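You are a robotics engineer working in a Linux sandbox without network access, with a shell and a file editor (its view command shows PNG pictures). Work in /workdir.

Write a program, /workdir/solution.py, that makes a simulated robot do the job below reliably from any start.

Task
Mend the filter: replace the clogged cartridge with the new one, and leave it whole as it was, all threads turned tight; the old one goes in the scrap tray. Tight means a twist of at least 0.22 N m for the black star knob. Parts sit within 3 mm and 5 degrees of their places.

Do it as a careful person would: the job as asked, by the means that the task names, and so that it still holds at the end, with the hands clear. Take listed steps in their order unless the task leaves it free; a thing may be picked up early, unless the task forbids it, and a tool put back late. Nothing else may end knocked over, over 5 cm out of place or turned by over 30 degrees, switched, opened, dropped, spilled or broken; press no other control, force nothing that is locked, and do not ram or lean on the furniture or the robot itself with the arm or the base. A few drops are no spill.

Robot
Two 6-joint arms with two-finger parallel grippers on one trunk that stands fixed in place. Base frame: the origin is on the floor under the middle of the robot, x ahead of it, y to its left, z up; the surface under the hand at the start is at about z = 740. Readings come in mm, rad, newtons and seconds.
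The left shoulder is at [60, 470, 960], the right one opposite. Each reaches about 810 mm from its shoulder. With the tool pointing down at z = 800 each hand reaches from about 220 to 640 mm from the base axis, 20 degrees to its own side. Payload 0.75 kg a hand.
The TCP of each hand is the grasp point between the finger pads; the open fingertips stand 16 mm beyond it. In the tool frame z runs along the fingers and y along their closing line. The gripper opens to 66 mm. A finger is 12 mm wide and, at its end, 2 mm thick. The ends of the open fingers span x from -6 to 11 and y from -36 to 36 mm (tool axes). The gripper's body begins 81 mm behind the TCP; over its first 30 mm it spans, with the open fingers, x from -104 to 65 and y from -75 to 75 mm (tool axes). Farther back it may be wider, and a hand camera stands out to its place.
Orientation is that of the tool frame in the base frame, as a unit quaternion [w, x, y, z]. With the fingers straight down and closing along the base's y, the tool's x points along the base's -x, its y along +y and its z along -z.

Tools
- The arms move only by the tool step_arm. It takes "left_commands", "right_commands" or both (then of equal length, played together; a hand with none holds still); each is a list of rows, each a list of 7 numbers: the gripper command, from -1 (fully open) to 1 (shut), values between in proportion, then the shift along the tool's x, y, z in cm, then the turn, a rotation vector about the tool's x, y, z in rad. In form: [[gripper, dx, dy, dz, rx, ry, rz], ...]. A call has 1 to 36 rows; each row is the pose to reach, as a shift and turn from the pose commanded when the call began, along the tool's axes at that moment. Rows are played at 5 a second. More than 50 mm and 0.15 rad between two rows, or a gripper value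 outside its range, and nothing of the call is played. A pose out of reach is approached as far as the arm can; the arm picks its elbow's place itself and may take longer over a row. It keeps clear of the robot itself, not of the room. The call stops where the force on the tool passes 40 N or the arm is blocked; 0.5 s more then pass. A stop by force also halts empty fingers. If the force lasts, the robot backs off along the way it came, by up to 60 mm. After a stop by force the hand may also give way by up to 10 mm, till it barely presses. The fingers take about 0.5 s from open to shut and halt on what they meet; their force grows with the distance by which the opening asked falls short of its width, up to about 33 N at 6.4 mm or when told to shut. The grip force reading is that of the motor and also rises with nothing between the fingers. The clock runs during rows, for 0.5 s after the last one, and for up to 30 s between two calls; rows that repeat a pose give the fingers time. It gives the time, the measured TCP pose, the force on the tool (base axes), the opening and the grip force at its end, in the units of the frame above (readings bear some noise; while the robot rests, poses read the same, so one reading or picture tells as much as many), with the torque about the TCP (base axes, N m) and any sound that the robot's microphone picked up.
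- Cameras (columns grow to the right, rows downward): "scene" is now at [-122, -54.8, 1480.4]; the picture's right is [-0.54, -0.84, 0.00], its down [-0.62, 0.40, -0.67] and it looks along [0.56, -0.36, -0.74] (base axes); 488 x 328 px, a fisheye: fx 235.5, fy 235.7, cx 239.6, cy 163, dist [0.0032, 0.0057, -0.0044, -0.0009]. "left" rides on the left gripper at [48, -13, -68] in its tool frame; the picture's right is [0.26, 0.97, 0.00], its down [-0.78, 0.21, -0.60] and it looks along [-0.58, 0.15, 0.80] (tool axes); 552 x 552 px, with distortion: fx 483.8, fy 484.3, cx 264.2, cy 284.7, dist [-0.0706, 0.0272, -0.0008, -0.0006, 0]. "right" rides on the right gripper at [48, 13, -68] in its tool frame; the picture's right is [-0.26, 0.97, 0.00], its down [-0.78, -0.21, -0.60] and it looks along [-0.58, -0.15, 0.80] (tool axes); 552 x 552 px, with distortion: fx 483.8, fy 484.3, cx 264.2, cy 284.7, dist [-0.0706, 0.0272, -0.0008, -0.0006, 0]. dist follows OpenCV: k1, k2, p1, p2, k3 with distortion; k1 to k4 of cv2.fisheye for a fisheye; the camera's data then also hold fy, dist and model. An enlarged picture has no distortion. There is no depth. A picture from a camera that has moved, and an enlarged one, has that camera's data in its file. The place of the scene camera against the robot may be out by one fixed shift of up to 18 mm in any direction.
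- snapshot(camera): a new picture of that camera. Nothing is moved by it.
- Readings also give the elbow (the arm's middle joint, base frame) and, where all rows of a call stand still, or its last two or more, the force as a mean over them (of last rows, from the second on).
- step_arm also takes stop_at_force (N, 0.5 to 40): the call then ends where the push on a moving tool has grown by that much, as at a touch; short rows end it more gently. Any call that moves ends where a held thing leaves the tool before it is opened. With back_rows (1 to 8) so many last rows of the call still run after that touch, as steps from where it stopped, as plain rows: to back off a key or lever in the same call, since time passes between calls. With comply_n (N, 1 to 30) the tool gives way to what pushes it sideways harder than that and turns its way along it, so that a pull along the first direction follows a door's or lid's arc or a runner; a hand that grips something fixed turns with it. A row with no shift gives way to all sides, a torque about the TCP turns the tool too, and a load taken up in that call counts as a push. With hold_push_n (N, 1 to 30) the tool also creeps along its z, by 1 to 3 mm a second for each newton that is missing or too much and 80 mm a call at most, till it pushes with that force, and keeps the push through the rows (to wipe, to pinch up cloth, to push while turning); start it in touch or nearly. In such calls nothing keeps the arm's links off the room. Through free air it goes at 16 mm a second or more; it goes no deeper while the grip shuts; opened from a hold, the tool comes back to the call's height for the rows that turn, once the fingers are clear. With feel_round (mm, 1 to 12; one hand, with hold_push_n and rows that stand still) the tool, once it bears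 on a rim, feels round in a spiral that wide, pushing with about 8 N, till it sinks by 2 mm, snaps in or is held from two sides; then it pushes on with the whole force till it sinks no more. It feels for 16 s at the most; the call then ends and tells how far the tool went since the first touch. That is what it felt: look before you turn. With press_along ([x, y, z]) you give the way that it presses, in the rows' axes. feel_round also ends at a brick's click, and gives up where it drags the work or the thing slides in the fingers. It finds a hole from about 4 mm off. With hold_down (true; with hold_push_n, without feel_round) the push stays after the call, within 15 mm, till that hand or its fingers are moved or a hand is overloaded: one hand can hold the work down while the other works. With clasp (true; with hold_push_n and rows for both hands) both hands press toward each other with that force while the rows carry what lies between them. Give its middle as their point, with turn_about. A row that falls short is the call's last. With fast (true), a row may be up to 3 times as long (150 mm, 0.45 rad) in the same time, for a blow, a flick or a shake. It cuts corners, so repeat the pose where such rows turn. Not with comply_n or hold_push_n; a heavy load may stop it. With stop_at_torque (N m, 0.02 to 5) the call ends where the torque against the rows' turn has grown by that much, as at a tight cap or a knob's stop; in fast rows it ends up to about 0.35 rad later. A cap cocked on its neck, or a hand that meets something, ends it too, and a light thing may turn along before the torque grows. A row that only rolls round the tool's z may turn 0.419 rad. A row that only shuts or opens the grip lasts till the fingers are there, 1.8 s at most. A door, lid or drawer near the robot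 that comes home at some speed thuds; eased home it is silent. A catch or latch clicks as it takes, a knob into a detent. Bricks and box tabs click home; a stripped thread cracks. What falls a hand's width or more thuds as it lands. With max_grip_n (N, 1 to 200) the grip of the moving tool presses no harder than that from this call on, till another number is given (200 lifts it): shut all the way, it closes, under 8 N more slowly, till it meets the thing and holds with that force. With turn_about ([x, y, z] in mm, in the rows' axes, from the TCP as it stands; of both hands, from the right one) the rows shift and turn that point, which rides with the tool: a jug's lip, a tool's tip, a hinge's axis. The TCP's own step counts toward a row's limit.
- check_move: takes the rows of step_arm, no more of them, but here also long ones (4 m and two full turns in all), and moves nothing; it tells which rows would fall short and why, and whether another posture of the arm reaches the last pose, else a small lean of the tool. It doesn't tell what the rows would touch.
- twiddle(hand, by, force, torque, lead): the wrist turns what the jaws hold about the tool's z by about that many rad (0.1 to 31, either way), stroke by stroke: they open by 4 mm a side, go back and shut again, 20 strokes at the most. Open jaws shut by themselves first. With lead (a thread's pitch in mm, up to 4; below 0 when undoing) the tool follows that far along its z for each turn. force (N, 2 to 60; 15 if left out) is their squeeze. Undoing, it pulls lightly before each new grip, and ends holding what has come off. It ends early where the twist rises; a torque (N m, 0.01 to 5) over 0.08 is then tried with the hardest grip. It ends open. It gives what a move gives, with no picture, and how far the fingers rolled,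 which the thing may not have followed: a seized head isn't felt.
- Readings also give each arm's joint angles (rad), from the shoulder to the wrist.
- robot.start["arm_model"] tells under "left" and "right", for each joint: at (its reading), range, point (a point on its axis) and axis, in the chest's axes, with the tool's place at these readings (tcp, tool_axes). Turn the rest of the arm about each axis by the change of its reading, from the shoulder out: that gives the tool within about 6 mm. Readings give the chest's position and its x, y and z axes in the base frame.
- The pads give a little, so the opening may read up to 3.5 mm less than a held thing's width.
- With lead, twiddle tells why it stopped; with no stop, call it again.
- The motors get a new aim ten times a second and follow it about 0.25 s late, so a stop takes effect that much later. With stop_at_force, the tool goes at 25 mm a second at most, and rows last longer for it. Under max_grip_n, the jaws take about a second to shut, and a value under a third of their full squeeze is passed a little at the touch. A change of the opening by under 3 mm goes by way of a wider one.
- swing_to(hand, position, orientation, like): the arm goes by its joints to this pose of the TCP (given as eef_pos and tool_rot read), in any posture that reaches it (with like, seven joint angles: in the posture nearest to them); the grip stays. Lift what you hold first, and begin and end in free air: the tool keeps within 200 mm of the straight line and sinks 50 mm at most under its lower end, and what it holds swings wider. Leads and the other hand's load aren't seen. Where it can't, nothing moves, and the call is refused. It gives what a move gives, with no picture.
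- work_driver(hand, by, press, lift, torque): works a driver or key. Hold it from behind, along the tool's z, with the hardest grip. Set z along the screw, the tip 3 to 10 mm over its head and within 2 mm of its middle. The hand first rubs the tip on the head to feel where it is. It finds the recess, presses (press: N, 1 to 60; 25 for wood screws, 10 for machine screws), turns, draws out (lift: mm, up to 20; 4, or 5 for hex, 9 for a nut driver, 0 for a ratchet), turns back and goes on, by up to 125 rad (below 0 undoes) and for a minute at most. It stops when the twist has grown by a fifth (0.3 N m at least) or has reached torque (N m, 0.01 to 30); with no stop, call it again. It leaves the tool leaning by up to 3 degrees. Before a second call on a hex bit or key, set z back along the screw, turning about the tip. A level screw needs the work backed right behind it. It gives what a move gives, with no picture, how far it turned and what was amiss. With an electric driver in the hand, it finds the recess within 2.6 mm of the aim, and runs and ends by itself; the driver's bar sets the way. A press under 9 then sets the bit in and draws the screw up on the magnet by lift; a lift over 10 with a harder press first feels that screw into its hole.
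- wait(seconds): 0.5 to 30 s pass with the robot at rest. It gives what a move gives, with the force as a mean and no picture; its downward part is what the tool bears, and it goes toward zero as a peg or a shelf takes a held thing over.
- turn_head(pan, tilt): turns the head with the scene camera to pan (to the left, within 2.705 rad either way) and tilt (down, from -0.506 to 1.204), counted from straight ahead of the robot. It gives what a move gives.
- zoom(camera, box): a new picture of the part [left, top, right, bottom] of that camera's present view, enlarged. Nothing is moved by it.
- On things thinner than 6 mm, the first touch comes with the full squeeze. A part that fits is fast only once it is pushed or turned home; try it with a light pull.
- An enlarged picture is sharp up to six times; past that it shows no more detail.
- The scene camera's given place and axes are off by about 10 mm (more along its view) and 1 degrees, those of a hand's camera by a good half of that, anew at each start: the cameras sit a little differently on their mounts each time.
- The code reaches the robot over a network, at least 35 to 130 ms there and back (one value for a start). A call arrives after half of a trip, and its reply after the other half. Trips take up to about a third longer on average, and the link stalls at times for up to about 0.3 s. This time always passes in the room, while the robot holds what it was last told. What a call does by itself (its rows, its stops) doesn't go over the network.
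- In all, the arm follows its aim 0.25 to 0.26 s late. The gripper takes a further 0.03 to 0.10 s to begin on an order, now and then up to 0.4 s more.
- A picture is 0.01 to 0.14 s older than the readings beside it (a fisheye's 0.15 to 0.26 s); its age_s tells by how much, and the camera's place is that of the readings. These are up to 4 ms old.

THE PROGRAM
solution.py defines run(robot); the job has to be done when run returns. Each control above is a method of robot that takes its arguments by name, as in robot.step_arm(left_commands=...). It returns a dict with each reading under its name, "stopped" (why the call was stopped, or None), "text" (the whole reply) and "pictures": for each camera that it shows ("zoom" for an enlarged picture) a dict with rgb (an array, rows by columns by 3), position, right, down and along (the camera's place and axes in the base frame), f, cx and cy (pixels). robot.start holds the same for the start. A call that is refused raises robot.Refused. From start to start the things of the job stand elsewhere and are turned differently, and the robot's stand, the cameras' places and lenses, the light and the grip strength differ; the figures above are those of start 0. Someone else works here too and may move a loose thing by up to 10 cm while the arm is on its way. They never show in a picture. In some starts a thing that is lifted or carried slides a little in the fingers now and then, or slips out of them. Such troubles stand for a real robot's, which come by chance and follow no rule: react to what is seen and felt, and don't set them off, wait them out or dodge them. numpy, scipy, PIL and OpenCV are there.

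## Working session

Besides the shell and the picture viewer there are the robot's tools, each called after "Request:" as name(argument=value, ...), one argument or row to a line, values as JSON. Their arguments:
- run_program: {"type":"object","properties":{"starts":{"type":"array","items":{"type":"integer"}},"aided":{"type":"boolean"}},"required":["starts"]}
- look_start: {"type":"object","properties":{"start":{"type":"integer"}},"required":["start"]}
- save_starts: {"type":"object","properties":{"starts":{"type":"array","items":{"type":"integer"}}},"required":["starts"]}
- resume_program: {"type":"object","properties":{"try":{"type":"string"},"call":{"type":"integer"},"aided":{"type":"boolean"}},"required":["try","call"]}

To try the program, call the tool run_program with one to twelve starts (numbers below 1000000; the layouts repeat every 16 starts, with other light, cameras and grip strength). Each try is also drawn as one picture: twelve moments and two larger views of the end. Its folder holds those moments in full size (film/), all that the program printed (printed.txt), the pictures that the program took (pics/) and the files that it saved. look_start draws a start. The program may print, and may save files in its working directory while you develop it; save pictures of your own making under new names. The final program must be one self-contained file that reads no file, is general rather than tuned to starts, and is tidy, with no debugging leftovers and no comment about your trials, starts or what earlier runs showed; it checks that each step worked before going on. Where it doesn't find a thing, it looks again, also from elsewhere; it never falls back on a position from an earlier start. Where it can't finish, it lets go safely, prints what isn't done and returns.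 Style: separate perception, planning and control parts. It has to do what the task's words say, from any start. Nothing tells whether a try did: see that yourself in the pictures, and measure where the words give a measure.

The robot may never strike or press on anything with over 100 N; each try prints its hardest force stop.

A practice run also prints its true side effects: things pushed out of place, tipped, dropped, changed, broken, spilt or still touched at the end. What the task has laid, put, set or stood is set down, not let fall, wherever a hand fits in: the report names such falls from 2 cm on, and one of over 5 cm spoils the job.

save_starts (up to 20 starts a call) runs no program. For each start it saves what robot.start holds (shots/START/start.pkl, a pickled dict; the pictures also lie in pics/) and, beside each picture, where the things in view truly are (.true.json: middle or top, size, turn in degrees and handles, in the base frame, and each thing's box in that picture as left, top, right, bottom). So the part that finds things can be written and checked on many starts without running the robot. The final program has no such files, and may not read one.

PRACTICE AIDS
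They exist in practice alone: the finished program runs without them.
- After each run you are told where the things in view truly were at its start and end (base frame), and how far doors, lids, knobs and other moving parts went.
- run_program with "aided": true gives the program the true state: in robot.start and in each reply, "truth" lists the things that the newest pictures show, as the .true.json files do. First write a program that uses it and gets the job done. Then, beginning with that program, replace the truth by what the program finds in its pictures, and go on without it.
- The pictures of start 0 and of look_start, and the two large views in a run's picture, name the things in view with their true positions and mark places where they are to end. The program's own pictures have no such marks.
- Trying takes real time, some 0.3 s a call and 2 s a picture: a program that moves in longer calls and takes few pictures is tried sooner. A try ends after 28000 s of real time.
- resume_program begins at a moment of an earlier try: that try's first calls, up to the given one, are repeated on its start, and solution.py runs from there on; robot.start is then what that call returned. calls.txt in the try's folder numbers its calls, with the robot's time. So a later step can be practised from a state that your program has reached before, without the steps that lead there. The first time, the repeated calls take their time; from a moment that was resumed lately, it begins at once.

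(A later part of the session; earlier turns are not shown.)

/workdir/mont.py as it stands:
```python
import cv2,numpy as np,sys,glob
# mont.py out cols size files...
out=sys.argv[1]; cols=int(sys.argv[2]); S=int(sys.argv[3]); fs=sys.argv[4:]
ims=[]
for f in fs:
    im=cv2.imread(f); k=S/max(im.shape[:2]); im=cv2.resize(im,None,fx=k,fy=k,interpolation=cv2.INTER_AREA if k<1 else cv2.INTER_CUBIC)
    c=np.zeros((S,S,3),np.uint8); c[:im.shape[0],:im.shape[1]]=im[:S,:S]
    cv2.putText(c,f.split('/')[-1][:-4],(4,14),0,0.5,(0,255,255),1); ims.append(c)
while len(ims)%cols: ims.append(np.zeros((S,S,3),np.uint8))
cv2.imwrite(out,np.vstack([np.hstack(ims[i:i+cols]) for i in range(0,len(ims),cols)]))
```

View /workdir/start0/pics/000_scene.png

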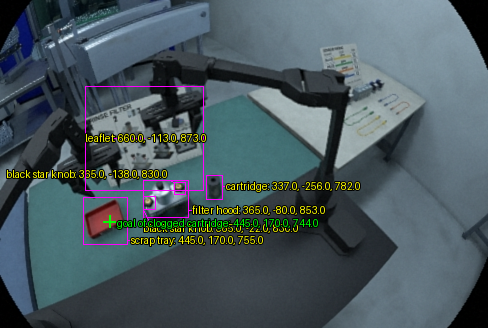

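```bash
cd /workdir && ls runs | tr '\n' ' '; ls runs/020_start2 runs/016_start2 runs/015_start2 runs/014_start2 runs/013_start2 runs/018_start1 | tr '\n' ' '; cat solution.py | tail -60; ls shots; ls shots/0 shots/0/*
```

```text
002_start0 003_start2 004_start0 005_start0 005_start1 005_start11 005_start12 005_start13 005_start2 005_start26 005_start30 005_start4 005_start9 006_start2 007_start13 007_start2 007_start9 008_start2 009_start2 010_start2 011_start2 012_start2 013_start2 014_start2 015_start2 016_start2 017_start2 017_start7 018_start0 018_start1 018_start10 018_start11 018_start12 018_start13 018_start14 018_start15 018_start3 018_start4 018_start6 018_start8 019_start2 020_start2 runs/013_start2: calls.txt film film.png g0.pkl g0.png g1.pkl g1.png g2.pkl g2.png g3.pkl g3.png g4.pkl g4.png h0.pkl h0.png pics printed.txt solution.py st.pkl  runs/014_start2: a0.pkl a0.png a1.pkl a1.png a2.pkl a2.png b15.pkl b15.png b30.pkl b30.png b5.pkl b5.png b60.pkl b60.png b90.pkl b90.png c0.pkl c0.png calls.txt d0.pkl d0.png d1.pkl d1.png d2.pkl d2.png film film.png pics printed.txt solution.py st0.pkl  runs/015_start2: a0.pkl a0.png a1.pkl a1.png calls.txt film film.png pics printed.txt s0.pkl s0.png s1.pkl s1.png s2.pkl s2.png s3.pkl s3.png s4.pkl s4.png s5.pkl s5.png s6.pkl s6.png solution.py st.pkl st1.pkl  runs/016_start2: a1.pkl a1.png a2.pkl a2.png c0.pkl c0.png c1.pkl c1.png c2.pkl c2.png c3.pkl c3.png c4.pkl c4.png c5.pkl c5.png c6.pkl c6.png calls.txt d0.pkl d0.png d1.pkl d1.png film film.png p0.pkl p0.png p1.pkl p1.png p2.pkl p2.png p3.pkl p3.png p4.pkl p4.png p5.pkl p5.png p6.pkl p6.png pics printed.txt solution.py  runs/018_start1: calls.txt film film.png pics printed.txt s.pkl s.png solution.py z.pkl z.png  runs/020_start2: calls.txt film film.png n-20_0.pkl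 n-20_0.png n0_-14.pkl n0_-14.png n0_-28.pkl n0_-28.png n0_0.pkl n0_0.png n0_20.pkl n0_20.png n0_7.pkl n0_7.png n14_0.pkl n14_0.png n28_0.pkl n28_0.png n7_0.pkl n7_0.png pics printed.txt solution.py st0.pkl st1.pkl st10.pkl st11.pkl st2.pkl st3.pkl st4.pkl st5.pkl st6.pkl st7.pkl st8.pkl st9.pkl def keep(pic,name,**k):
    cv2.imwrite(name+'.png',pic.rgb[:,:,::-1]); d={a:b for a,b in pic.__dict__.items() if a not in('tones','_nearness')}; d.update(k); pickle.dump(d,open(name+'.pkl','wb'))
def unkeep(f):
    d=pickle.load(open(f,'rb')); p=Picture.__new__(Picture); p.__dict__.update(d); p._nearness=None
    p.tones=cv2.GaussianBlur(np.sqrt(p.rgb.astype(np.float32)/255+0.004),(0,0),0.8); return p
def state(a,tag=''):
    P=a.pose; print('%-8s'%tag,a.reply['clock'],P[:3,3],'lean',P[:2,2]*57.3,'yaw %.1f'%(facing(P)*57.3),'F',a.force,'Tz',a.torque[2],'w',a.width,a.stopped or '')
def truth(r,name): return [(t['centre'],t['yaw'],t['tilt'],t['foot_top_z']) for t in r['truth'] if t['name']==name]
def dump(arms,name): pickle.dump([{k:v for k,v in a.__dict__.items() if k not in('robot','reply','field','kinematics')}|{'fd':{k:v for k,v in a.field.__dict__.items() if k!='kinematics'},'kin':a.kinematics.__dict__} for a in arms],open(name,'wb'))
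def boot(robot,h):
    F=pose(np.array(truth(robot.start,'filter hood')[0][0])*[1,1,0]+[0,0,740]); A={n:Arm(robot,n) for n in SIDES}
    for n,a in A.items(): a.swing(hand_pose([F[0,3]-20,F[1,3]+a.side*400,920 if n==h else 1000],0,-15*DEG))
    a=A[h]; V=[]
    for w in(40,66):
        a.set_opening(w); V.append((Picture(robot.snapshot(camera=h)['pictures'][h]),a.width))
    a.mount,sh=find_mount(V,a.mount); print('mount',sh)
    return F,a,A
def resume(robot,f):
    A={}
    for d in pickle.loads(f):
        a=Arm.__new__(Arm); a.robot=robot; a.kinematics=Kinematics.__new__(Kinematics); a.kinematics.__dict__.update(d.pop('kin')); a.field=ErrorField(a.kinematics); a.field.__dict__.update(d.pop('fd')); a.__dict__.update(d); a.read(robot.start); A[a.name]=a
    return A
CLOSED=HOUSING+HOOD.at(z=70)+KNOB.at(y=58,z=78)+KNOB.at(y=-58,z=78)
def loc(a,F,shape,name=None,others=()):
    P=a.pose; p=a.look(); f=a.locate(p,shape,F,others); print('  loc %.2f %d'%(f.share,f.count),gap(a.pose,P)*DD)
    if name: keep(p,name,F=F,hand=a.pose,width=a.width)
    return p
def rollrows(a,seq,**o):
    """seq: (opening, roll, dz) relative to the current command"""
    rows=[[1-2*w/66,0,0,dz/10,0,0,r] for w,r,dz in seq]
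    a.read(a.robot.step_arm(**{a.name+'_commands':rows},**o)); w,r,dz=seq[-1]
    a.command=a.command@pose((0,0,dz),turn([0,0,r])); a.opening=w
def tr(r,*names): return [(t['name'][:10],t['centre'],t['yaw'],t['tilt'],t['foot_top_z']) for t in r['truth'] if 'centre' in t and (not names or any(n in t['name'] for n in names))]
def kp(a,name,**k): keep(a.look(),name,hand=a.pose,width=a.width,mount=a.mount,truth=a.robot.snapshot(camera=a.name)['truth'] if k.pop('t',0) else None,**k)
def pt(a,*names):
    for t in a.reply['truth']:
        if 'centre' in t and (not names or any(n in t['name'] for n in names)): print('     T',t['name'],t['centre'],t['size'],t['yaw'],t['tilt'],t['foot_top_z'])
def xpick(a,G,w,name,force=200):
    a.set_opening(w); a.move(shift(z=25)@G); kp(a,name+'0'); a.move(G,pace=6); a.settle(G,.7); state(a); kp(a,name+'1'); a.set_opening(0,max_grip_n=force); state(a); kp(a,name+'2')
def xput(a,G,w,name,top=935):
    a.move(shift(z=top-a.pose[2,3])@a.pose,shift(z=top-G[2,3])@G,shift(z=15)@G); kp(a,name+'4'); a.move(G,pace=4); state(a); a.set_opening(w); a.move(shift(z=25)@G,pace=8); kp(a,name+'5'); a.move(shift(z=60)@G); kp(a,name+'6'); a.read(a.robot.wait(seconds=.5)); pt(a,'spring','plate','cart'); a.move(shift(z=top-G[2,3])@G)
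ST= b'\x80\x04\x950\x1e\x00\x00\x00\x00\x00\x00]\x94(}\x94(\x8c\x04name\x94\x8c\x04left\x94\x8c\x04side\x94K\x01\x8c\x05mount\x94\x8c\x16numpy._core.multiarray\x94\x8c\x0c_reconstruct\x94\x93\x94\x8c\x05numpy\x94\x8c\x07ndarray\x94\x93\x94K\x00\x85\x94C\x01b\x94\x87\x94R\x94(K\x01K\x04K\x04\x86\x94h\t\x8c\x05dtype\x94\x93\x94\x8c\x02f8\x94\x89\x88\x87\x94R\x94(K\x03\x8c\x01<\x94NNNJ\xff\xff\xff\xffJ\xff\xff\xff\xffK\x00t\x94b\x89C\x80\\\xf2\x08}\x0c\xc1\xd0?&\xb3>\x9f\xbc\xea\xe8\xbf\xb0?s\xee[?\xe2\xbf\x07\xe8\xe6>\x15\xb4I@\x00\xb6n\x1dN\xe2\xee?\xe5q\x96\xfb\x88\xe4\xca?\x84\xc3M\x83\xa8\xfd\xc3?\xc4\x92\x8c\x85l\xe4)\xc04\x03\xfbzm\x8b]\xbf\xe7\t\xf0\xf1_\xeb\xe2\xbfQ-^\xa7\xd7\xce\xe9?\xe7\x13a\xe0\xc9\x11R\xc0\x00\x00\x00\x00\x00\x00\x00\x00\x00\x00\x00\x00\x00\x00\x00\x00\x00\x00\x00\x00\x00\x00\x00\x00\x00\x00\x00\x00\x00\x00\xf0?\x94t\x94b\x8c\x07opening\x94K-\x8c\x07learned\x94h\x08h\x0bK\x00\x85\x94h\r\x87\x94R\x94(K\x01K\x02K\x06\x86\x94h\x15\x89C`\x9a12\x94&o]?\x00\x00\x00\x00\x00\x00\x00\x00\x020\x15il1Y?\x9c\x04\xb1\xb0\x17\xf8\xf3>g\x06\xc7\xa4\x93\xd2C\xbfh\xe9aI&\xc1G?\xce\x0c\xa8\xe5\x95fL?j\xe9\xbd\xd9^HI\xbf\x00\x00\x00;h\x0b\xd4>4\xb3\xc2U\xdf\xd8\xdd>4\xeb\xe3\xe8k\xe9g\xbf4\xb3\xfdE\xda\x01o\xbf\x94t\x94b\x8c\x07reading\x94h\x08h\x0bK\x00\x85\x94h\r\x87\x94R\x94(K\x01K\x04K\x04\x86\x94h\x12\x8c\x02f8\x94\x89\x88\x87\x94R\x94(K\x03h\x16NNNJ\xff\xff\xff\xffJ\xff\xff\xff\xffK\x00t\x94b\x89C\x80\xa0\x15\n\xee.\xac\xd8?\xb7\xbb\x8b\x0e\x8f\x86\xed?4\x9e\xf2\xd0\x10\x9f}\xbffffff\x96s@\x99\x7fC\xa4\x04\x81\xed?\xa0\x15\n\xee.\xac\xd8\xbf\x9a"\xd2\x06\xc7u\xa2\xbf\x9a\x99\x99\x99\x99\xf9R@\x9a"\xd2\x06\xc7u\xa2\xbf4\x9e\xf2\xd0\x10\x9f}?\xe4\xc3\xb7\x95u\xfa\xef\xbf\x00\x00\x00\x00\x00\xa4\x8a@\x00\x00\x00\x00\x00\x00\x00\x00\x00\x00\x00\x00\x00\x00\x00\x00\x00\x00\x00\x00\x00\x00\x00\x00\x00\x00\x00\x00\x00\x00\xf0?\x94t\x94b\x8c\x06angles\x94h\x08h\x0bK\x00\x85\x94h\r\x87\x94R\x94(K\x01K\x06\x85\x94h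)\x89C0\xfe0\xfd\xd4\xc5\xa1\xef?q\xad\xd38\x10R\xe0?\xa4o\xb7H\xe8\xc7\xf8?s\xf8\xcd\x93\xbc\xa6\x9d?\xb6>\xce\xc6+\xea\xf0?\xd8\xc7\xc6\xd3\xd7\xc4\xef\xbf\x94t\x94b\x8c\x05width\x94G@F\x80\x00\x00\x00\x00\x00\x8c\x05force\x94h\x08h\x0bK\x00\x85\x94h\r\x87\x94R\x94(K\x01K\x03\x85\x94h)\x89C\x18ffffff\xe6\xbf\x9a\x99\x99\x99\x99\x99\xd9\xbf\x9a\x99\x99\x99\x99\x99\xd9?\x94t\x94b\x8c\x06torque\x94h\x08h\x0bK\x00\x85\x94h\r\x87\x94R\x94(K\x01K\x03\x85\x94h)\x89C\x18\xecQ\xb8\x1e\x85\xeb\xb1\xbf\x00\x00\x00\x00\x00\x00\x00\x00{\x14\xaeG\xe1z\x84\xbf\x94t\x94b\x8c\x07stopped\x94N\x8c\x07command\x94h\x08h\x0bK\x00\x85\x94h\r\x87\x94R\x94(K\x01K\x04K\x04\x86\x94h\x15\x89C\x80\xd5\rx\xab\xf4f\xd9?zin\x99\xfe^\xed?\xba\xc5\xf1\xb9\'7s?\x9a\xbc\xd2 \xed\xafs@]q\xdf,\xefS\xed?\x97\x84\xef\xf3\xa8X\xd9\xbf\xd9\xf3\xeb-\x85\xeb\xac\xbf7e\t\x19\xae\x0cR@\x0b\xbdF^\xc5\x97\xa9\xbf\x8dK\xcd\x8e$\\\x9b?P\xb7T\xbf\xd4\xf2\xef\xbf\xf0\xf41\xd9!\xfe\x8a@\x00\x00\x00\x00\x00\x00\x00\x00\x00\x00\x00\x00\x00\x00\x00\x00\x00\x00\x00\x00\x00\x00\x00\x00\x00\x00\x00\x00\x00\x00\xf0?\x94t\x94b\x8c\x02fd\x94}\x94(\x8c\x08postures\x94]\x94(h\x08h\x0bK\x00\x85\x94h\r\x87\x94R\x94(K\x01K\x06\x85\x94h\x15\x89C0`\xe3\xcb9Y\xc1\xef?\xb9\xdd{:\xb7\xaa\xa7?\x9bV\xaf\x92I\x9b\xfd?,adj\x16\x17\x0c\xbf\xf8\x1b\x81\x98\xfd\xdb\xf3?\x835w\x8e\x0fR\xad\xbf\x94t\x94bh\x08h\x0bK\x00\x85\x94h\r\x87\x94R\x94(K\x01K\x06\x85\x94h\x15\x89C0[\xaa\xf8\xea\x91\n\xec?\x9c\xa9L^N\xdd\xcd?\x12Cb\x05\xa8\x93\xfc?#\xf4\xecQ\x0b2\xa0?\xf8\xd4\\\x90\xb3\xbb\xf1?(,\xd12-\xc8\xe6\xbf\x94t\x94be\x8c\x08features\x94]\x94(h\x08h\x0bK\x00\x85\x94h\r\x87\x94R\x94(K\x01K\x06K\x12\x86\x94h\x15\x89B`\x03\x00\x00\xb6\x07IMp\xf3\x04\xc0\xa4\x89\xf5\xe66rw?\xcc\xd2B\x1cR\x92\xf6\xbf\x95\x14?k\x12\x82\x1a\xc0F\x00\x16\x92\xb9J\x12\xc0\xd6\x01\xa2\xf6?\xc8c?\x00\x00\x00\x00\x00\x00\x1c@\x00\x00\x00\x00\x00\x00\x00\x00\x00\x00\x00\x00\x00\x00\x00\x00\x00\x00\x00\x00\x00\x00\x00\x00\x03\x91\x83\x10\xa6\xe2\xee?\xc4\xd3\xe8\xaa\x93\x9d\x00\xc0\xfd\r\x99\x12\xf9\xe6\xcf\xbf^\xf5\xf4X\xa9\xbd\xdb?\xb6\x9c\xd5\xdb9&T?\x00\x00\x00\x00\x00\x00\x00\x80\x00\x00\x00\x00\x00\x00\x00\x00\x00\x00\x00\x00\x00\x00\x00\x00\x9b\x0cn\x1aQZ\xfb\xbf\xcen\xa8[\x82\xf5\x81\xbf\xbbW\\{\x03J\x01@\xa9\x14\xa4\xa0:N\x11\xc0?\xb2\x95\x04\x15\x05\x1c@\xdb\xfd\xd8\xbd=\xc7T?\x00\x00\x00\x00\x00\x00\x00\x00\x00\x00\x00\x00\x00\x00\x1c@\x00\x00\x00\x00\x00\x00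\x00\x00\x03\x91\x83\x10\xa6\xe2\xee\xbf\x00\x00\x00\x00\x00\x00\x00\x00m\x8doS\x10+\xfc\xbfX\x0b\x1e\x96\x98\xbd\xdb?\x06m\xdb6\x12\xe7\xcf?\x1e\x1c\xea\x0cn\x93^\xbf\x00\x00\x00\x00\x00\x00\x00\x00\x00\x00\x00\x00\x00\x00\x00\x00\x00\x00\x00\x00\x00\x00\x00\x80\x00\x00\x00\x00\x00\x00\x00\x80\xef\xfc\x18/\x0b\x05\t\xc00\xd7\xacw$\xe5\x03\xc0\n\xf1yy\x0fD4?\x8d?P\xeeGr\xa1\xbf\xe8\x13p\xefE\x93\xb2>\x00\x00\x00\x00\x00\x00\x00\x00\x00\x00\x00\x00\x00\x00\x00\x00\x00\x00\x00\x00\x00\x00\x1c@\xcf\xc0\x95\xcf\x89\xbc\xe7?\x05e\xbd\x84\xc2\x1e\xe4?\x00\x00\x00\x00\x00\x00\x00\x00p\x85\xea\x93pFb\xbf\xf8\x0b\xa8X\x04\xcf!?z[s\x0c\xeb\xff\xdf\xbf\x00\x00\x00\x00\x00\x00\x00\x80\x00\x00\x00\x00\x00\x00\x00\x00\x00\x00\x00\x00\x00\x00\x00\x80\x00\x00\x00\x00\x00\x00\x00\x00n\xec\x18\xee\x83\xee}?o\xec\x18\xee\x83\xee}?\x87s\x82-\x956\x96\xbf\xe2\xf2\xc8\x9ef\xf5\xa1? \xe0=]\x94\x89\x16\xbf\x00\x00\x00\x00\x00\x00\x00\x00\x00\x00\x00\x00\x00\x00\x00\x00\x00\x00\x00\x00\x00\x00\x00\x009\x9dR\xa2F\xdfq?\x00\x00\x00\x00\x00\x00\x00\x00\x00\x00\x00\x00\x00\x00\x00\x00\x00\x00\x00\x00\x00\x00\x00\x80\x00\x00\x00\x00\x00\x00\x00\x00\x00\x00\x00\x00\x00\x00\x00\x00\x1a\xb5\x05\xcc\x8eae\xbfY\xbcfH\x94\x97r?\xaa\xbc\xc3\n\'\x02\xeb>\x00\x00\x00\x00\x00\x00\x00\x00|\x14"k\xd8\x89s?|\x14"k\xd8\x89s?^Z\xd3\x99a\x03\xa1?wK\xfc\xdd\x8br\x97?4\nj\xd6\xf3\xa9 ?\x00\x00\x00\x00\x00\x00\x00\x00\x00\x00\x00\x00\x00\x00\x00\x00\x00\x00\x00\x00\x00\x00\x00\x00\x00\x00\x00\x00\x00\x00\x00\x009\x9dR\xa2F\xdfq?\x00\x00\x00\x00\x00\x00\x00\x00\x00\x00\x00\x00\x00\x00\x00\x00\x00\x00\x00\x00\x00\x00\x00\x00\x00\x00\x00\x00\x00\x00\x00\x80\xa8/\xa7\x0c\x89\x97r?#\x08\xa5\xa5\x9fae?\xf1\xe2\xa6m\xfe}\xf4\xbe9\x9dR\xa2F\xdf\x81\xbf\x00\x00\x00\x00\x00\x00\x00\x00\t,\x02\xac\xe2\xe7\xf2;u\x8c\x16-tw\x8b?\'+\xc5\xb0\xb6l\xcc>\xb1Z\x97SKr\xa5?\x00\x00\x00\x00\x00\x00\x00\x00\x00\x00\x00\x00\x00\x00\x00\x00\x00\x00\x00\x00\x00\x00\x00\x00\x00\x00\x00\x00\x00\x00\x00\x00\x00\x00\x00\x00\x00\x00\x00\x00\xb6u@\xe3b\x05\x89?\x00\x00\x00\x00\x00\x00\x00\x80\x00\x00\x00\x00\x00\x00\x00\x00\x00\x00\x00\x00\x00\x00\x00\x80\x94\x05\x8dt\n\x7f\xf8\xbe\xd8t\xf9\n\xf7\xde\xb7>\x9b\x19\x1a\xb8Fru\xbf\x94t\x94bh\x08h\x0bK\x00\x85\x94h\r\x87\x94R\x94(K\x01K\x06K\x12\x86\x94h\x15\x89B`\x03\x00\x00\xa0Is\xebd\xbd\x05\xc0\xa0}\x0ch\x04q\xd2\xbffN\xcbxgu\xfd\xbfe\xbe\x00\xc9@\xbb\x16\xc0\xd1\xee\x93\xea\xdd\xc5\x15\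xc053\xeb$\xe8Rf?\x00\x00\x00\x00\x00\x00\x1c@\x00\x00\x00\x00\x00\x00\x00\x00\x00\x00\x00\x00\x00\x00\x00\x00\x00\x00\x00\x00\x00\x00\x00\x00\xf0Z\x8e\xedX\x83\xe7?\xf9\xee\xf4\x9a\xad\x05\xff\xbfi<\x10\x98\x99\x9eU?\x01T1\xbcM\xff\xdf?\x95\x7f\xa1\xc9^&z\xbf\x00\x00\x00\x00\x00\x00\x00\x00\x00\x00\x00\x00\x00\x00\x00\x00\x00\x00\x00\x00\x00\x00\x00\x80\xef\x1e\xb9\x00\x00\x96\x01\xc0\xaef\x04\xf4W%\xd6?\x10\x8ci\xb0"\xb0\x01@\xf4\x94\x8e\xefix\x13\xc0\xca\xe6r\xf0\xd7g\x19@w\x0ex\xb6;~\x1d\xbf\x00\x00\x00\x00\x00\x00\x00\x00\x00\x00\x00\x00\x00\x00\x1c@\x00\x00\x00\x00\x00\x00\x00\x00\xf0Z\x8e\xedX\x83\xe7\xbf\x00\x00\x00\x00\x00\x00\x00\x00tH\x03\x10\xb58\xf1\xbf\xfc[ \xbbZ\xfc\xdf?1r\xad\xb6Z\xb7X\xbf\xff\x84\nR\xb0c\x8e\xbf\x00\x00\x00\x00\x00\x00\x00\x00\x00\x00\x00\x00\x00\x00\x00\x80\x00\x00\x00\x00\x00\x00\x00\x80\x00\x00\x00\x00\x00\x00\x00\x80\x88\xc9\xc1\xef\x99\xf5\x0b\xc0\xe6\x13*\xbe{\x11\x03\xc0\xc9\xc1\xebq\xb9\x91\xcb?\xa4\x08X\xd1_\xda\xbd\xbfF\x81\xbd\xeb{\x8d\x00\xbf\x00\x00\x00\x00\x00\x00\x00\x00\x00\x00\x00\x00\x00\x00\x00\x00\x00\x00\x00\x00\x00\x00\x1c@\xfb<A\x93\xa0(\xe6?\x82gr;\'\x9a\xd8?\x00\x00\x00\x00\x00\x00\x00\x00\xc6\xfcsU m\x8e\xbf\xec\x9d\n\x0fT\xfay\xbf\x8f2t>\xb9\xfb\xdf\xbf\x00\x00\x00\x00\x00\x00\x00\x80\x00\x00\x00\x00\x00\x00\x00\x80\x00\x00\x00\x00\x00\x00\x00\x80\x00\x00\x00\x00\x00\x00\x00\x004\x86\x1dt\xbew{?4\x86\x1dt\xbew{?OH\xcc\xd7\x8e\xbb\x98\xbf\x86\xcf\x8d\xde\x91H\xa0?\xb5\xfd\xe9\xb2\xc1\x87A?\x00\x00\x00\x00\x00\x00\x00\x00\x00\x00\x00\x00\x00\x00\x00\x00\x00\x00\x00\x00\x00\x00\x00\x009\x9dR\xa2F\xdfq?\x00\x00\x00\x00\x00\x00\x00\x00\x00\x00\x00\x00\x00\x00\x00\x00\x00\x00\x00\x00\x00\x00\x00\x00\x00\x00\x00\x00\x00\x00\x00\x00\x00\x00\x00\x00\x00\x00\x00\x80\xcay\xca%\xa6\xfa\xec>7)`I\xddqu?Xl\xe6)\x9c\x86\x11\xbf\x00\x00\x00\x00\x00\x00\x00\x00\x03\x88%u\x86\xdfv?\x03\x88%u\x86\xdfv?\x0b8\x91\xfe\xc6\xb2\x9d?\xd2\xcd\x03\xcdH\xe3\x9b?\xc6Z\x98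 2\xd0S?\x00\x00\x00\x00\x00\x00\x00\x00\x00\x00\x00\x00\x00\x00\x00\x00\x00\x00\x00\x00\x00\x00\x00\x00\x00\x00\x00\x00\x00\x00\x00\x009\x9dR\xa2F\xdfq?\x00\x00\x00\x00\x00\x00\x00\x00\x00\x00\x00\x00\x00\x00\x00\x00\x00\x00\x00\x00\x00\x00\x00\x80\x00\x00\x00\x00\x00\x00\x00\x80jc)G\xe3ou?0\xfc\xcd2\xa2\x90\xf0\xbe\xc5\xc5\xa5X\xff]$\xbf9\x9dR\xa2F\xdf\x81\xbf\x00\x00\x00\x00\x00\x00\x00\x00\xb7\xae\xc7\xebll\xde;\xf2\x0c\xcc3\xc8\x9a\x92?\x0c\xe7P\xdf2\x88S\xbf\x13\t\x0e7\x98o\xa5?\x00\x00\x00\x00\x00\x00\x00\x00\x00\x00\x00\x00\x00\x00\x00\x00\x00\x00\x00\x00\x00\x00\x00\x00\x00\x00\x00\x00\x00\x00\x00\x00\x00\x00\x00\x00\x00\x00\x00\x00\xb6u@\xe3b\x05\x89?\x00\x00\x00\x00\x00\x00\x00\x80\x00\x00\x00\x00\x00\x00\x00\x80\x00\x00\x00\x00\x00\x00\x00\x80\x94\x9f\xee\x92Rd$\xbf\x85n\x92\xc4\x17i\x11\xbf\xa6\x84`\x0cwou\xbf\x94t\x94be\x8c\x06errors\x94]\x94(h\x08h\x0bK\x00\x85\x94h\r\x87\x94R\x94(K\x01K\x06\x85\x94h\x15\x89C0\xc0\x81\xd9\x03^\x92\x0b@\x00\x1a\xd3\xaec7\x01@\x00N80YQ\xf6?qX\xe8\x83\xbc\x07\xa1?\xdcI\xf4\\\xac\x07\x8e\xbf\xd7\xf1\x95\x0e\x94\x95\x8a?\x94t\x94bh\x08h\x0bK\x00\x85\x94h\r\x87\x94R\x94(K\x01K\x06\x85\x94h\x15\x89C0\x80v\xe0\xfd\xdd\x0c\x02@\xc0"\xa0N"\xe9\x02@\x00\xd0\xcb0\\q\xd9?/\xcd\x0f\xa4,\x9e\xa0?a\x0b\x82\x083\xf9\x81\xbf\xdb\xe2)\x1f\xa4\xd3w?\x94t\x94be\x8c\x06noises\x94]\x94(h\x08h\x0bK\x00\x85\x94h\r\x87\x94R\x94(K\x01K\x06K\x06\x86\x94h\x15\x89B \x01\x00\x00X\xb4\x98\x8d\xd0\xc7\xc1?\x9a\x0eEbq\x02\x91\xbf\xe9\x05o\x87S\xc4r?3\x0c\x0f\xc4=\xf1\x1d?\xccE\x16*S\x01<?\x0fO1\xe6ej9\xbfA\x0eEbq\x02\x91\xbf\x1doCP\x8c^\xc0?t}\x07G]\x03\x97\xbf\xb0\xd2\xffoH\x01@\xbf\xc1\x1fQSFg\x1f\xbf\xe7@\'\xd7ig!\xbf\xd5\x06o\x87S\xc4r?\x8c}\x07G]\x03\x97\xbfJ\xa2b\xe1Z.\xb3?F\xff\xebTC\xde-?\xc7 w\x83\x03\xd5\x1b?\\<\xb6ZC\xa7\xfa>\xfe\x0b\x0f\xc4=\xf1\x1d?\xb2\xd2\xffoH\x01@\xbf8\xff\xebTC\xde-?\xb6q\xcd\xa1\xfc\xfc\xcb>\x07\n\xc7\x13\x12\xcb\xa6>q9\xacC\xb7\xd7\x91>\xcaE\x16*S\x01<?\xef\x1fQSFg\x1f\xbf\xd3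 w\x83\x03\xd5\x1b?!\n\xc7\x13\x12\xcb\xa6>\xa6\x1b\x8e\x84\xe6`\xc7>\xfb\x8e\xf6\xd2\xc2\xf3\xab\xbe\x15O1\xe6ej9\xbf\xcf@\'\xd7ig!\xbf\xa1<\xb6ZC\xa7\xfa>H9\xacC\xb7\xd7\x91>\x08\x8f\xf6\xd2\xc2\xf3\xab\xbe\xccW1\x8f\xaf\xd5\xc4>\x94t\x94bh\x08h\x0bK\x00\x85\x94h\r\x87\x94R\x94(K\x01K\x06K\x06\x86\x94h\x15\x89B \x01\x00\x00\xda\x19,\xfaS\xbc\xa9?\x7f\xee:L1d\x8e\xbf|<\xa87\xf7\xf0`\xbf\x9b\xfb\x18\\Q\xe1\x13?\xec\xd3\xcbxG\xc9!?\x90f9\x8b\xa3h&\xbfk\xee:L1d\x8e\xbf\xf9\xfbIgw\x94\xb5?\xeaVS\x1c@\x9fz\xbf\xe7\x92\xccK\xd47:\xbf#\xf9\xa6\x9aNq\x13\xbfU\x19\xa6\xd7\xf8W\x0f?A=\xa87\xf7\xf0`\xbf\xcaVS\x1c@\x9fz\xbf\xe4\xe6\t8\xe2\x8e\xa8?\x8asVH\xe3m%?_\xc3\x82\xc7Q\xa0\xd9\xbe\xe1}\xa3\x18!\x8a\xe2>t\xfb\x18\\Q\xe1\x13?\xe5\x92\xccK\xd47:\xbf\x93sVH\xe3m%?\x81\xae\xab\xe5\xb3\xa7\xce>\xbcep\xeedM\x9a>\x1f\x004\xfc\xd2\xbc\x94\xbe\xc9\xd3\xcbxG\xc9!?\x17\xf9\xa6\x9aNq\x13\xbf-\xc0\x82\xc7Q\xa0\xd9\xbe\xdcep\xeedM\x9a>\x92\x02\x04\\\r\xe4\xbe>_F9\x81\xbf\xb9\x90\xbe\xaef9\x8b\xa3h&\xbf\xaf\x19\xa6\xd7\xf8W\x0f?\x13~\xa3\x18!\x8a\xe2>Y\x004\xfc\xd2\xbc\x94\xbe\xfaF9\x81\xbf\xb9\x90\xbe\x87\xd4f\x8e\x8cq\xbc>\x94t\x94be\x8c\x06factor\x94h\x08h\x0bK\x00\x85\x94h\r\x87\x94R\x94(K\x01K\x0cK\x0c\x86\x94h\x15\x88B\x80\x04\x00\x00(x\'\x82A\xac&@,\xe7d\xa1\xc5J\xfb?\x18>\x03\xe7\xbf\x05\x11@,\x93\xb2@\tp\x9b\xbf\xfcW\x92\xb3K\xed\xd4\xbfU\x88\x92L\xb3y\xb7\xbfV>NV\x88\x93_@} \xd1\xc3\xf6\xd9\x1f@\x9d\xc2\xee\x0c\xe5\x8e\x06@\x81S g8Qu?\x8a\x9bz\xd0\xf8\x80\xd4\xbfI\x92\xae\x86\x0f\x0c\xbe\xbf\x16(m\x1b}B\xc3?\x84\xb9YC\x81\xb6&@\xe6\xdd\xa7\xecSM\x19\xc0S\xa8\xf3\xfd\xebo\xd6?\xe4(\xca\x89\x81m\x9b??\xa5r\xdd(\x8e\xb0\xbf\xd5m~6\xc5\xab"\xc0\x8f\x10\xa3\xfa\x7f\x7f_@|\xe9\xea\xd3\xb7-\x1e\xc0\xfcm\x9e\xbf\xa1\x99\xd5?.i\x90%A\xcb\xb3?\x84~?\xe4\x1c\xef\xb7\xbf*HV\xc1n\x06\xd8?\x81\x8a\xeb\xd1\xaa\xfb\xe1\xbfrh\x97\x0c\xf9>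 @\x83\xd0\x06\x05\xf3\xd8\xa3\xbfs\xf2\x93\xfbZK\x99\xbf\x14\x1bW\xbf\xfc\xed\xfe>\x9bP\xbbh\x01\x84\x18@\x9e\x1c\'~wY\x1d\xc0\xc7E\x11\xd9 \xbdP@~\xcbi&\xa2-\xa2\xbf\x80\xf2"nz<\x9e\xbf\x08D\xd7\xbf\x84D\x08?P\x80I\x1d\xc9\\c\xbf\x17\xb9\x06\xf7\xc3\xa4\x9f?\x87\x99\xa8\xe7~\xafd\xbf\xef{\x94g \xa9\x9e?J&7!G\x04$?\xa9J\x1a;\xf0F3\xbf\xb0/u\x8a\x17M\xb5\xbfH\xe6\xeb\x8b\x9c\x01\xd6?\xc7\xe8\x81\xea\xf7\xee\xa8\xbf\xa4\xc0v\xed\x905]?\x9es\x0e-k\xd09?\xdc\xe5d\x06\x98\xcd<\xbf\xcf\xdd\x86\x8f+\x89\x9d\xbfWO\xb4;\xb7sf?\xb1\x1b}\x15y\xe0X\xbf\x99\xe3\xdf\xd6os!\xbf\xc0C\x7f\xf1.\x81\x9e?(\xb2O$e\x81=?=\x95\x859\xd6\x81\xd4\xbfd\x08#wX\xd9p\xbf\xf0\tI\xe1\xe7f\x96\xbfK$\x10as\xcd\xcc>\rE\x8a\xea\x05\xa0[?\x80\xb7\x86\xb9\x87\tC?f\xa1\x1f\xdd\xfa\x90\x80\xbf\\\x8bA\x9c\xb8\xe2v\xbf6>\xbb\xf6\xf0\x10\xe3\xbe\x85\xc8\xba\xbe\xd4<s\xbfa\x12\x1a.I\xd7\x7f?\x93\xb40v\xf9\xfd\xa6?\x0b|\xdaH\xd7z\xb3\xbfVR\x8eV\x91S\xae\xbff\x1a\xc8VD\xa6g?>\rq_\xd0\xba3\xbf;\x0b\x8eg\xb3\xdc<?=\x14\x04\x11qtb?(c\xc5\xeduH&@\xb0G\x0eZw\x07\xef\xbf\xd6\x96\xd4\xf5\xcc\x15\xc6?\xbfX\xf0<\x0bK\xec\xbfh\xd1\xe5 j\x10\xc0?\xe8\xf6\xc7D$\xe0\xb3?\xd2\x0c\xaf*\x1cP\xea?\xd9gP\x10\xe2G\x08\xc0(\xe9\x9a\x8c\xc1X\x14@\x1b\xd2\xbb\x15A\xa1\xa9\xbfk\x98\xf3\xa2\'\x95\xd4\xbf)I\xb5FH\xc7\xb8\xbf\x8a0\x06\xce)z\xe6?=\x01wZ\x87+&@\xbfi\x9d\xd8\xf8\x9c\xc5\xbf\xf5}\xc5\x1a\xea\xa8\xb5?\x8d\xbc\xcaP\x96\x1b\xdf\xbf\xf6\xdb\x87M\x95\xe6\xd1?\x1d\xde\x1d\xfe\x9f<\xa3?C\x03B\xaf\x02\xd8\xf2?[\xc0MqD\x91!\xc0S\xcen|\x9cQ\xd5?\x8e\xd0\xf8u\x82\x8e\xa7?;\xe1U\xe0\t\x05\xb7\xbf\xb2\x02|o\x8f\xd6\xcf?\'\x04\xfd\xabW]\xe5\xbf\x87N\x04\xfb\xb5^ @\xb7\x0e\xc4\xb5\xc4\x1d\xcd\xbf\x97\xee\x88\xd5\xaeU\x90\xbf~,\x9b\x9b\x80={?\x06,\x0b\x15\xe2x\xb1?\xe1\xe1\x87\x1d.O\xc2\xbf\xd9\xbf<P\x08\xbc\xe6?\xe0b\xeah\x7f\x1d\xa7\xbf\x80\xb4\x10~L\xc2\x9c\xbf!&\xaa\x19\xfa\xa0p?\xf5\x12\x99\x9a3\x16>?\xa6\xa5\x8c\xed\x0cm\x9e?\xa2\x81\x04\x0b\xe4#c\xbf\xdb\xce8[\x80g\x9d?\xc7\xd9\xe3\xae\x95\xbba\xbf\xb3\xdf\xc1\x90Q\xb2=?\xbc-\xe0\xa1X\x94:\xbfY\xe9p\x9c\xe7\xcf?\xbf\xbd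)\r\x12^4,?dH\xfcV\x8e\x86s?\xc9iT\x90q\xaa/?\xdc\x07\xaa\xac\xc4\xcb=\xbf\x15\x84\xd2\xcaH\xf0\x9c\xbfm\xf2\xeb\x08\xd4k}?\xa1\xa4\xf7\xd6r\x04^\xbf}\x8bG__\x7fk?_\x0b\xae\x8d\x9e.\x9d?\xfe\xf4A\xabL\xd6P?9p\x99\x9a\x88\x86\'\xbf\r{\xe7\x16\x19\xdaE\xbfD\xd3\x01\x96\xb1\x15)\xbf\xaf\x9d\xf2a\\m2?\xea%\xf7\xca\x98Ts?b\xc1S\xb4{\xdaA?$`\x06\x0544\x85\xbfH\xca\xe8fK\x94\x80\xbf;\xe7I\xb1\xd5\xe4\x13\xbf\x08X\\\x05\\F}\xbf\x9e\xf1\x85\xd8\xc6\xdc\x84?\xb1ru\x95\xd1\xed\xa6?\n\x9dA\x1f\xdc\xc7;\xbf\x8d\x83\xa9\xe2\xaa5\x1b?\xde\xe7g\x1aW\xbb(?i@\x1c\xef\xe2\xa1B\xbf\x03\xb9\xa0F\xd7+:\xbf\xa8\x8ag\xdaA7k?\x94t\x94b\x89\x86\x94\x8c\x07weights\x94h\x08h\x0bK\x00\x85\x94h\r\x87\x94R\x94(K\x01K\x0c\x85\x94h\x15\x89C`\xb2\x99\x0c\xe1D\xcd\xd0?{\xbeg=\xd9\xa9\xcf?\x1d\x84\x97\x02\xbb\xae\xf6?E\x99:\xba\x03\x84O@\xe5\xc2\xea\xddR\x88\xf4?\x98\x9e\xa1\xca\x99\xfaq@\x13i\x0f\xab\x19\xf1\xd0\xbf\xf0OH\xf9\xa0\xe2\xd3\xbf\xdaw\xc4x\xaa<\xf6\xbf\xb2\xc9|\xfc\xfe\xf3Q\xc0\xb5\xfc\x83A\'\xe6\xe4?\xb8\x93\xf6E\xcf\x1eq\xc0\x94t\x94bu\x8c\x03kin\x94}\x94(\x8c\x02at\x94h\x08h\x0bK\x00\x85\x94h\r\x87\x94R\x94(K\x01K\x06\x85\x94h\x15\x89C0\xb4\xc8v\xbe\x9f\x1a\xec?\xc63h\xe8\x9f\xe0\xc2?\x8bl\xe7\xfb\xa9\xf1\xf4?\xc7\xba\xb8\x8d\x06\xf0F\xbf\x83i\x18>"&\xfb?\x0eg~5\x07\x08\xec?\x94t\x94b\x8c\x06limits\x94h\x08h\x0bK\x00\x85\x94h\r\x87\x94R\x94(K\x01K\x06K\x02\x86\x94h\x15\x89C`\x90\x88)\x91Do\x08\xc0\x90\x88)\x91Do\x08@B\x95\x9a=\xd0\n\xfd\xbf\\\xac\xa8\xc14\x8c\xf3?\x00R\x9b8\xb9\xdf\xa1?_{fI\x80\xda\x08@\x90\x88)\x91Do\x08\xc0\x90\x88)\x91Do\x08@\xc3d\xaa`TR\xfd\xbf\xd6s\xd2\xfb\xc6\x97\x01@\x90\x88)\x91Do\x08\xc0\x90\x88)\x91Do\x08@\x94t\x94b\x8c\x06points\x94h\x08h\x0bK\x00\x85\x94h\r\x87\x94R\x94(K\x01K\x06K\x03\x86\x94h\x15\x89C\x90\x00\x00\x00\x00\x00\x00N@\x9a\x99\x99\x99\x99a}@\x00\x00\x00\x00\x00\x80\x8c@\x00\x00\x00\x00\x00\x00N@\x9a\x99\x99\x99\x99a}@\x00\x00\x00\x00\x00\x00\x8e@33333s_@\xcd\xcc\xcc\xcc\xcclx@\x00\x00\x00\x00\x00\x80\x93@33333\x93o@\xcd\xcc\xcc\xcc\xcc\xbcm@33333\xdb\x93@\x00\x00\x00\x00\x00\xc0s@\xcd\xcc\xcc\xcc\xcc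,d@\xcd\xcc\xcc\xcc\xcc\x08\x94@\xcd\xcc\xcc\xcc\xcc\xb4s@\xcd\xcc\xcc\xcc\xccLd@\x00\x00\x00\x00\x00f\x92@\x94t\x94b\x8c\x04axes\x94h\x08h\x0bK\x00\x85\x94h\r\x87\x94R\x94(K\x01K\x06K\x03\x86\x94h\x15\x89C\x90\x00\x00\x00\x00\x00\x00\x00\x00\x00\x00\x00\x00\x00\x00\x00\x00\x00\x00\x00\x00\x00\x00\xf0\xbf\xc5\xe4\x97\xd3g\xa1\xe8?o\x94\xca\xc1\xcam\xe4?\x00\x00\x00\x00\x00\x00\x00\x00\xc5\xe4\x97\xd3g\xa1\xe8?o\x94\xca\xc1\xcam\xe4?\x00\x00\x00\x00\x00\x00\x00\x00\xad\x98\xa4\xf3\xedK\xe4\xbf\xe2R!\x18\x1dx\xe8?\xf9g\xd9[\xbc.\xbd\xbf\xa3\xf7\x1a\xe4\xaa\xa0\xe8?\x89f\xa9\xb6\xadn\xe4?S\x02\xcdn\x1f\xf0F?\xbd\x1f\xe4BA\xac|?\xae^?$\xe3t\x83\xbf\xe1g\xca\xf8m\xff\xef?\x94t\x94b\x8c\x04tool\x94h\x08h\x0bK\x00\x85\x94h\r\x87\x94R\x94(K\x01K\x04K\x04\x86\x94h\x15\x89C\x80\xe9\xeffU\xd5\xff\xef\xbf\x91p\x92\x0b\x91\x0eY?\x9b\x18\x97\x91\x99]y\xbf33333\xabs@\x9b\x0b\xd0\x89\x85\x17X?\x17v\xbc\x01\x9f\xff\xef?\'\xa7\xa2\xc5\x18w\x83?\x99\x99\x99\x99\x99id@c\xd7\xed\x96\x8aly?w\xdfx\x9b8r\x83?\'\xad\xfa\x0ey\xff\xef\xbf\x00\x00\x00\x00\x00\xea\x90@\x00\x00\x00\x00\x00\x00\x00\x00\x00\x00\x00\x00\x00\x00\x00\x00\x00\x00\x00\x00\x00\x00\x00\x00\x00\x00\x00\x00\x00\x00\xf0?\x94t\x94b\x8c\x08shoulder\x94h\x08h\x0bK\x00\x85\x94h\r\x87\x94R\x94(K\x01K\x03\x85\x94h\x15\x89C\x18\x00\x00\x00\x00\x00\x00N@\x9a\x99\x99\x99\x99a}@\x00\x00\x00\x00\x00\x00\x8e@\x94t\x94buu}\x94(h\x02\x8c\x05right\x94h\x04J\xff\xff\xff\xffh\x05h\x08h\x0bK\x00\x85\x94h\r\x87\x94R\x94(K\x01K\x04K\x04\x86\x94h\x15\x89C\x80\xdcx^NQc\xd0\xbf\x06{\x88\xbf\xc4\xcf\xe8\xbf\xe5\xb5\xc7\xc3\x07y\xe2\xbf\xcd\xcc\xcc\xcc\xcc\xccG@\xf6\x89\x13\xb4\xe1\xee\xee?\xe8<\x8e\xd6\xa2O\xca\xbfj\x93\x96;g\x8b\xc3\xbfffffff)@\x00\x90\x95\x04\x7f\xb71\xbf\xcc\xd1\xfaM\xa9\x1b\xe3\xbf$\x12\x02\x100\xab\xe9?33333\x13Q\xc0\x00\x00\x00\x00\x00\x00\x00\x00\x00\x00\x00\x00\x00\x00\x00\x00\x00\x00\x00\x00\x00\x00\x00\x00\x00\x00\x00\x00\x00\x00\xf0?\x94t\x94bh\x1aG@P\x80\x00\x00\x00\x00\x00h\x1bh\x08h\x0bK\x00\x85\x94h\r\x87\x94R\x94(K\x01K\x02K\x06\x86\x94h\x15\x89C`\x00\x00\x00\x00\x00\x00\x00\x00\x00\x00\x00\x00\x00\x00\x00\x00\x00\x00\x00\x00\x00\x00\x00\x00\x00\x00\x00\x00\x00\x00\x00\x00\x00\x00\x00\x00\x00\x00\x00\x00\x00\x00\x00\x00\x00\x00\x00\x00\x00\x00\x00\x00\x00\x00\x00\x00\x00\x00\x00\x00\x00\x00\x00\x00\x00\x00\x00\x00\x00\x00\x00\x00\x00\x00\x00\x00\x00\x00\x00\x00\x00\x00\x00\x00\x00\x00\x00\x00\x00\x00\x00\x0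0\x00\x00\x00\x00\x94t\x94bh"h\x08h\x0bK\x00\x85\x94h\r\x87\x94R\x94(K\x01K\x04K\x04\x86\x94h)\x89C\x80\'\x88\xdc\x15\x1f\xd1\xee\xbf\xa25G\xa2\xe6\x8bW?\xdb\xb3\xc3.\xd6=\xd1\xbf\x9a\x99\x99\x99\x99ir@\x7f\xe9\x97\x1cS\xaed?\x0b\xe5i\n\xeb\xff\xef?\xa4p\xdez.:n\xbf\xcd\xcc\xcc\xcc\xcc\xc4w\xc0\xbb\x88\xd3\xa5\xb4=\xd1?\xfeKL0/Wq\xbf\xfbw\x82\x82\x12\xd1\xee\xbf\x9a\x99\x99\x99\x99!\x8f@\x00\x00\x00\x00\x00\x00\x00\x00\x00\x00\x00\x00\x00\x00\x00\x00\x00\x00\x00\x00\x00\x00\x00\x00\x00\x00\x00\x00\x00\x00\xf0?\x94t\x94bh-h\x08h\x0bK\x00\x85\x94h\r\x87\x94R\x94(K\x01K\x06\x85\x94h)\x89C0s\xd7\x8f\x11$n\xd3?\xc8\xfeD\xe0@\xea\xc3\xbf#9\xb6\x1d2\xc7\xff?\xd7(\x1aY\xbf\xc7\xb3?\xd7\xde3G\x05.\xf9?\x0f\x9c\xcc-\x11\xe0\xd2?\x94t\x94bh4G@P\x80\x00\x00\x00\x00\x00h5h\x08h\x0bK\x00\x85\x94h\r\x87\x94R\x94(K\x01K\x03\x85\x94h)\x89C\x18\x00\x00\x00\x00\x00\x00\x00\x00\x9a\x99\x99\x99\x99\x99\xb9\xbf\x9a\x99\x99\x99\x99\x99\xb9\xbf\x94t\x94bh<h\x08h\x0bK\x00\x85\x94h\r\x87\x94R\x94(K\x01K\x03\x85\x94h)\x89C\x18{\x14\xaeG\xe1z\xa4\xbf\x00\x00\x00\x00\x00\x00\x00\x00\x00\x00\x00\x00\x00\x00\x00\x00\x94t\x94bhCNhDh\x08h\x0bK\x00\x85\x94h\r\x87\x94R\x94(K\x01K\x04K\x04\x86\x94h\x15\x89C\x80\x14\xbfHG\xdd\xe8\xee\xbf\x00\x00\x00\x00\x00\x00\x00\x00\x91\x06\x93\xc1}\x90\xd0\xbf\x00\x00\x00\x00\x00pr@\x00\x00\x00\x00\x00\x00\x00\x00\x00\x00\x00\x00\x00\x00\xf0?\x00\x00\x00\x00\x00\x00\x00\x00\x00\x00\x00\x00\x00\xc0w\xc0\x91\x06\x93\xc1}\x90\xd0?\x00\x00\x00\x00\x00\x00\x00\x00\x14\xbfHG\xdd\xe8\xee\xbf\x00\x00\x00\x00\x00@\x8f@\x00\x00\x00\x00\x00\x00\x00\x00\x00\x00\x00\x00\x00\x00\x00\x00\x00\x00\x00\x00\x00\x00\x00\x00\x00\x00\x00\x00\x00\x00\xf0?\x94t\x94bhK}\x94(hM]\x94h[]\x94hi]\x94hw]\x94h\x85Nh\x8dNuh\x94}\x94(h\x96h\x08h\x0bK\x00\x85\x94h\r\x87\x94R\x94(K\x01K\x06\x85\x94h\x15\x89C0\x10u\x1f\x80\xd4&\xf1?\xd1y\x8d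]\xa2z\xd9?=D\xa3;\x88\x1d\xf1?\x05\xc0x\x06\r\xfdS\xbf7\xa6\',\xf1\x00\xfb?=D\xa3;\x88\x1d\xf1?\x94t\x94bh\x9dh\x08h\x0bK\x00\x85\x94h\r\x87\x94R\x94(K\x01K\x06K\x02\x86\x94h\x15\x89C`\x90\x88)\x91Do\x08\xc0\x90\x88)\x91Do\x08@B\x95\x9a=\xd0\n\xfd\xbf\\\xac\xa8\xc14\x8c\xf3?\x00R\x9b8\xb9\xdf\xa1?_{fI\x80\xda\x08@\x90\x88)\x91Do\x08\xc0\x90\x88)\x91Do\x08@\xc3d\xaa`TR\xfd\xbf\xd6s\xd2\xfb\xc6\x97\x01@\x90\x88)\x91Do\x08\xc0\x90\x88)\x91Do\x08@\x94t\x94bh\xa4h\x08h\x0bK\x00\x85\x94h\r\x87\x94R\x94(K\x01K\x06K\x03\x86\x94h\x15\x89C\x90\x00\x00\x00\x00\x00\x00N@fffff^}\xc033333\x7f\x8c@\x00\x00\x00\x00\x00\x00N@fffff^}\xc0\x00\x00\x00\x00\x00\x00\x8e@\xcd\xcc\xcc\xcc\xcc\xbca@\x99\x99\x99\x99\x99\xf9s\xc0\x00\x00\x00\x00\x00\xf6\x92@\x00\x00\x00\x00\x00\xa0m@\xcd\xcc\xcc\xcc\xcc\x1cb\xc0\x00\x00\x00\x00\x00H\x93@\x9a\x99\x99\x99\x99\xc9q@\x00\x00\x00\x00\x00\xc0L\xc033333q\x93@\x00\x00\x00\x00\x00\xc0q@ffffffM\xc0fffff\xce\x91@\x94t\x94bh\xabh\x08h\x0bK\x00\x85\x94h\r\x87\x94R\x94(K\x01K\x06K\x03\x86\x94h\x15\x89C\x90\x00\x00\x00\x00\x00\x00\x00\x00\x00\x00\x00\x00\x00\x00\x00\x00\x00\x00\x00\x00\x00\x00\xf0?s\xb7\xd6=1\x1a\xec\xbf\xe0\nUtq\x9c\xde?\x00\x00\x00\x00\x00\x00\x00\x00s\xb7\xd6=1\x1a\xec\xbf\xe0\nUtq\x9c\xde?\x00\x00\x00\x00\x00\x00\x00\x00z]\xf8}\x99s\xde?I@\xde\xfa\xcb\xf3\xeb?Y\xfa\xfb\xfb\xbbW\xba?e\x10@\n\xa8\x19\xec\xbf\xff\xd7D\xe5c\x9e\xde?\xb4\x87"\xe5\xe6\x05R\xbf~\xc45\xe6\xe4Xw\xbf\xcd\x82\xf4\x0f\xe66\x8a\xbf\x06zI\x1f2\xff\xef\xbf\x94t\x94bh\xb2h\x08h\x0bK\x00\x85\x94h\r\x87\x94R\x94(K\x01K\x04K\x04\x86\x94h\x15\x89C\x80\x88]\xef\x9d\xe4\xff\xef\xbf\xcc}\x9d\xed\x02EX\xbf.i\x0fXe\x08t\xbf\x9a\x99\x99\x99\x99\xb9q@\x8a\xa9\x89J\xec=W\xbf\xf8\x1c\xcd\xfbQ\xff\xef?.\xca\xec\xcc\xd88\x8a\xbf\xcd\xcc\xcc\xcc\xcc\x0cN\xc0\x88\xe1Z\x97\xdb\x1bt?\xc8\xdfh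)\x1f5\x8a\xbf\xca\x9au\x02;\xff\xef\xbffffffR\x90@\x00\x00\x00\x00\x00\x00\x00\x00\x00\x00\x00\x00\x00\x00\x00\x00\x00\x00\x00\x00\x00\x00\x00\x00\x00\x00\x00\x00\x00\x00\xf0?\x94t\x94bh\xb9h\x08h\x0bK\x00\x85\x94h\r\x87\x94R\x94(K\x01K\x03\x85\x94h\x15\x89C\x18\x00\x00\x00\x00\x00\x00N@fffff^}\xc0\x00\x00\x00\x00\x00\x00\x8e@\x94t\x94buue.'
def kt(a): return [(t['centre'],t['yaw'],t['tilt'],t['foot_top_z']) for t in a.reply['truth'] if 'knob' in t['name'] and t['centre'][1]>20]
def lag(a): return untwist(inv(a.reading)@a.command)*[1,1,1,1000,1000,1000]
def run(robot):
    A=resume(robot,ST); a=A['left']; a.load=0; f=np.array([315,20,740.]); F=pose(f)
    rollrows(a,[(45,-.4,0),(0,-.4,0),(0,-.4,0)]); state(a); P=a.pose
    a.move(shift(z=25)@P,pace=5); state(a)
    for off in [(0,0),(.7,0),(0,.7),(1.4,0),(0,-1.4),(-2,0),(0,2),(2.8,0),(0,-2.8),(0,0)]:
        a.move(shift(*off,20)@P,pace=5); a.move(shift(*off,12.5)@P,pace=4); e0=gap(a.pose,P)[:3]
        a.move(shift(*off,6.5)@P,pace=2,push=1.5); e1=gap(a.pose,P)[:3]; print(off,e0,e1,kt(a),a.stopped)
        kp(a,'n%d_%d'%(off[0]*10,off[1]*10))
    a.move(P,pace=2,push=1.5); state(a); print(kt(a))
    a.set_opening(45); a.move(shift(z=-2)@P); rollrows(a,[(45,-.4,0)]); state(a); print(kt(a)); dump(A.values(),'st0.pkl')
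    v=[(0,0),(0,.4),(0,.8),(0,.8),(45,.8),(45,.4),(45,0)]
    for i in range(14):
        t=a.reply['clock']
        rollrows(a,[(w,r,.155*(k+(j>3))) for k in range(5) for j,(w,r) in enumerate(v)],stop_at_torque=0.2); state(a); print(kt(a),a.reply['clock']-t)
        dump(A.values(),'st%d.pkl'%(i+1))
        if a.stopped: print(a.reply['text'].split('right_eef')[0],a.reply['text'][-300:]); break
0
1
10
11
12
13
14
15
2
3
4
5
6
7
8
9
shots/0/start.pkl

shots/0:
pics
start.pkl

shots/0/pics:
000_left.json
000_left.png
000_left.true.json
000_right.json
000_right.png
000_right.true.json
000_scene.json
000_scene.png
000_scene.true.json
```

```bash
cd /workdir && python mont.py tmp/a.png 5 380 runs/013_start2/{g0,g1,g3,h0}.png runs/014_start2/{a0,b30,c0,d0,d2}.png runs/015_start2/{a0,s0,s2,s4,s6}.png runs/016_start2/{p0,p2,p4,p6,c0,c2,c4,c6,d0,d1}.png runs/018_start4/z.png
```

```text
(no output)
```

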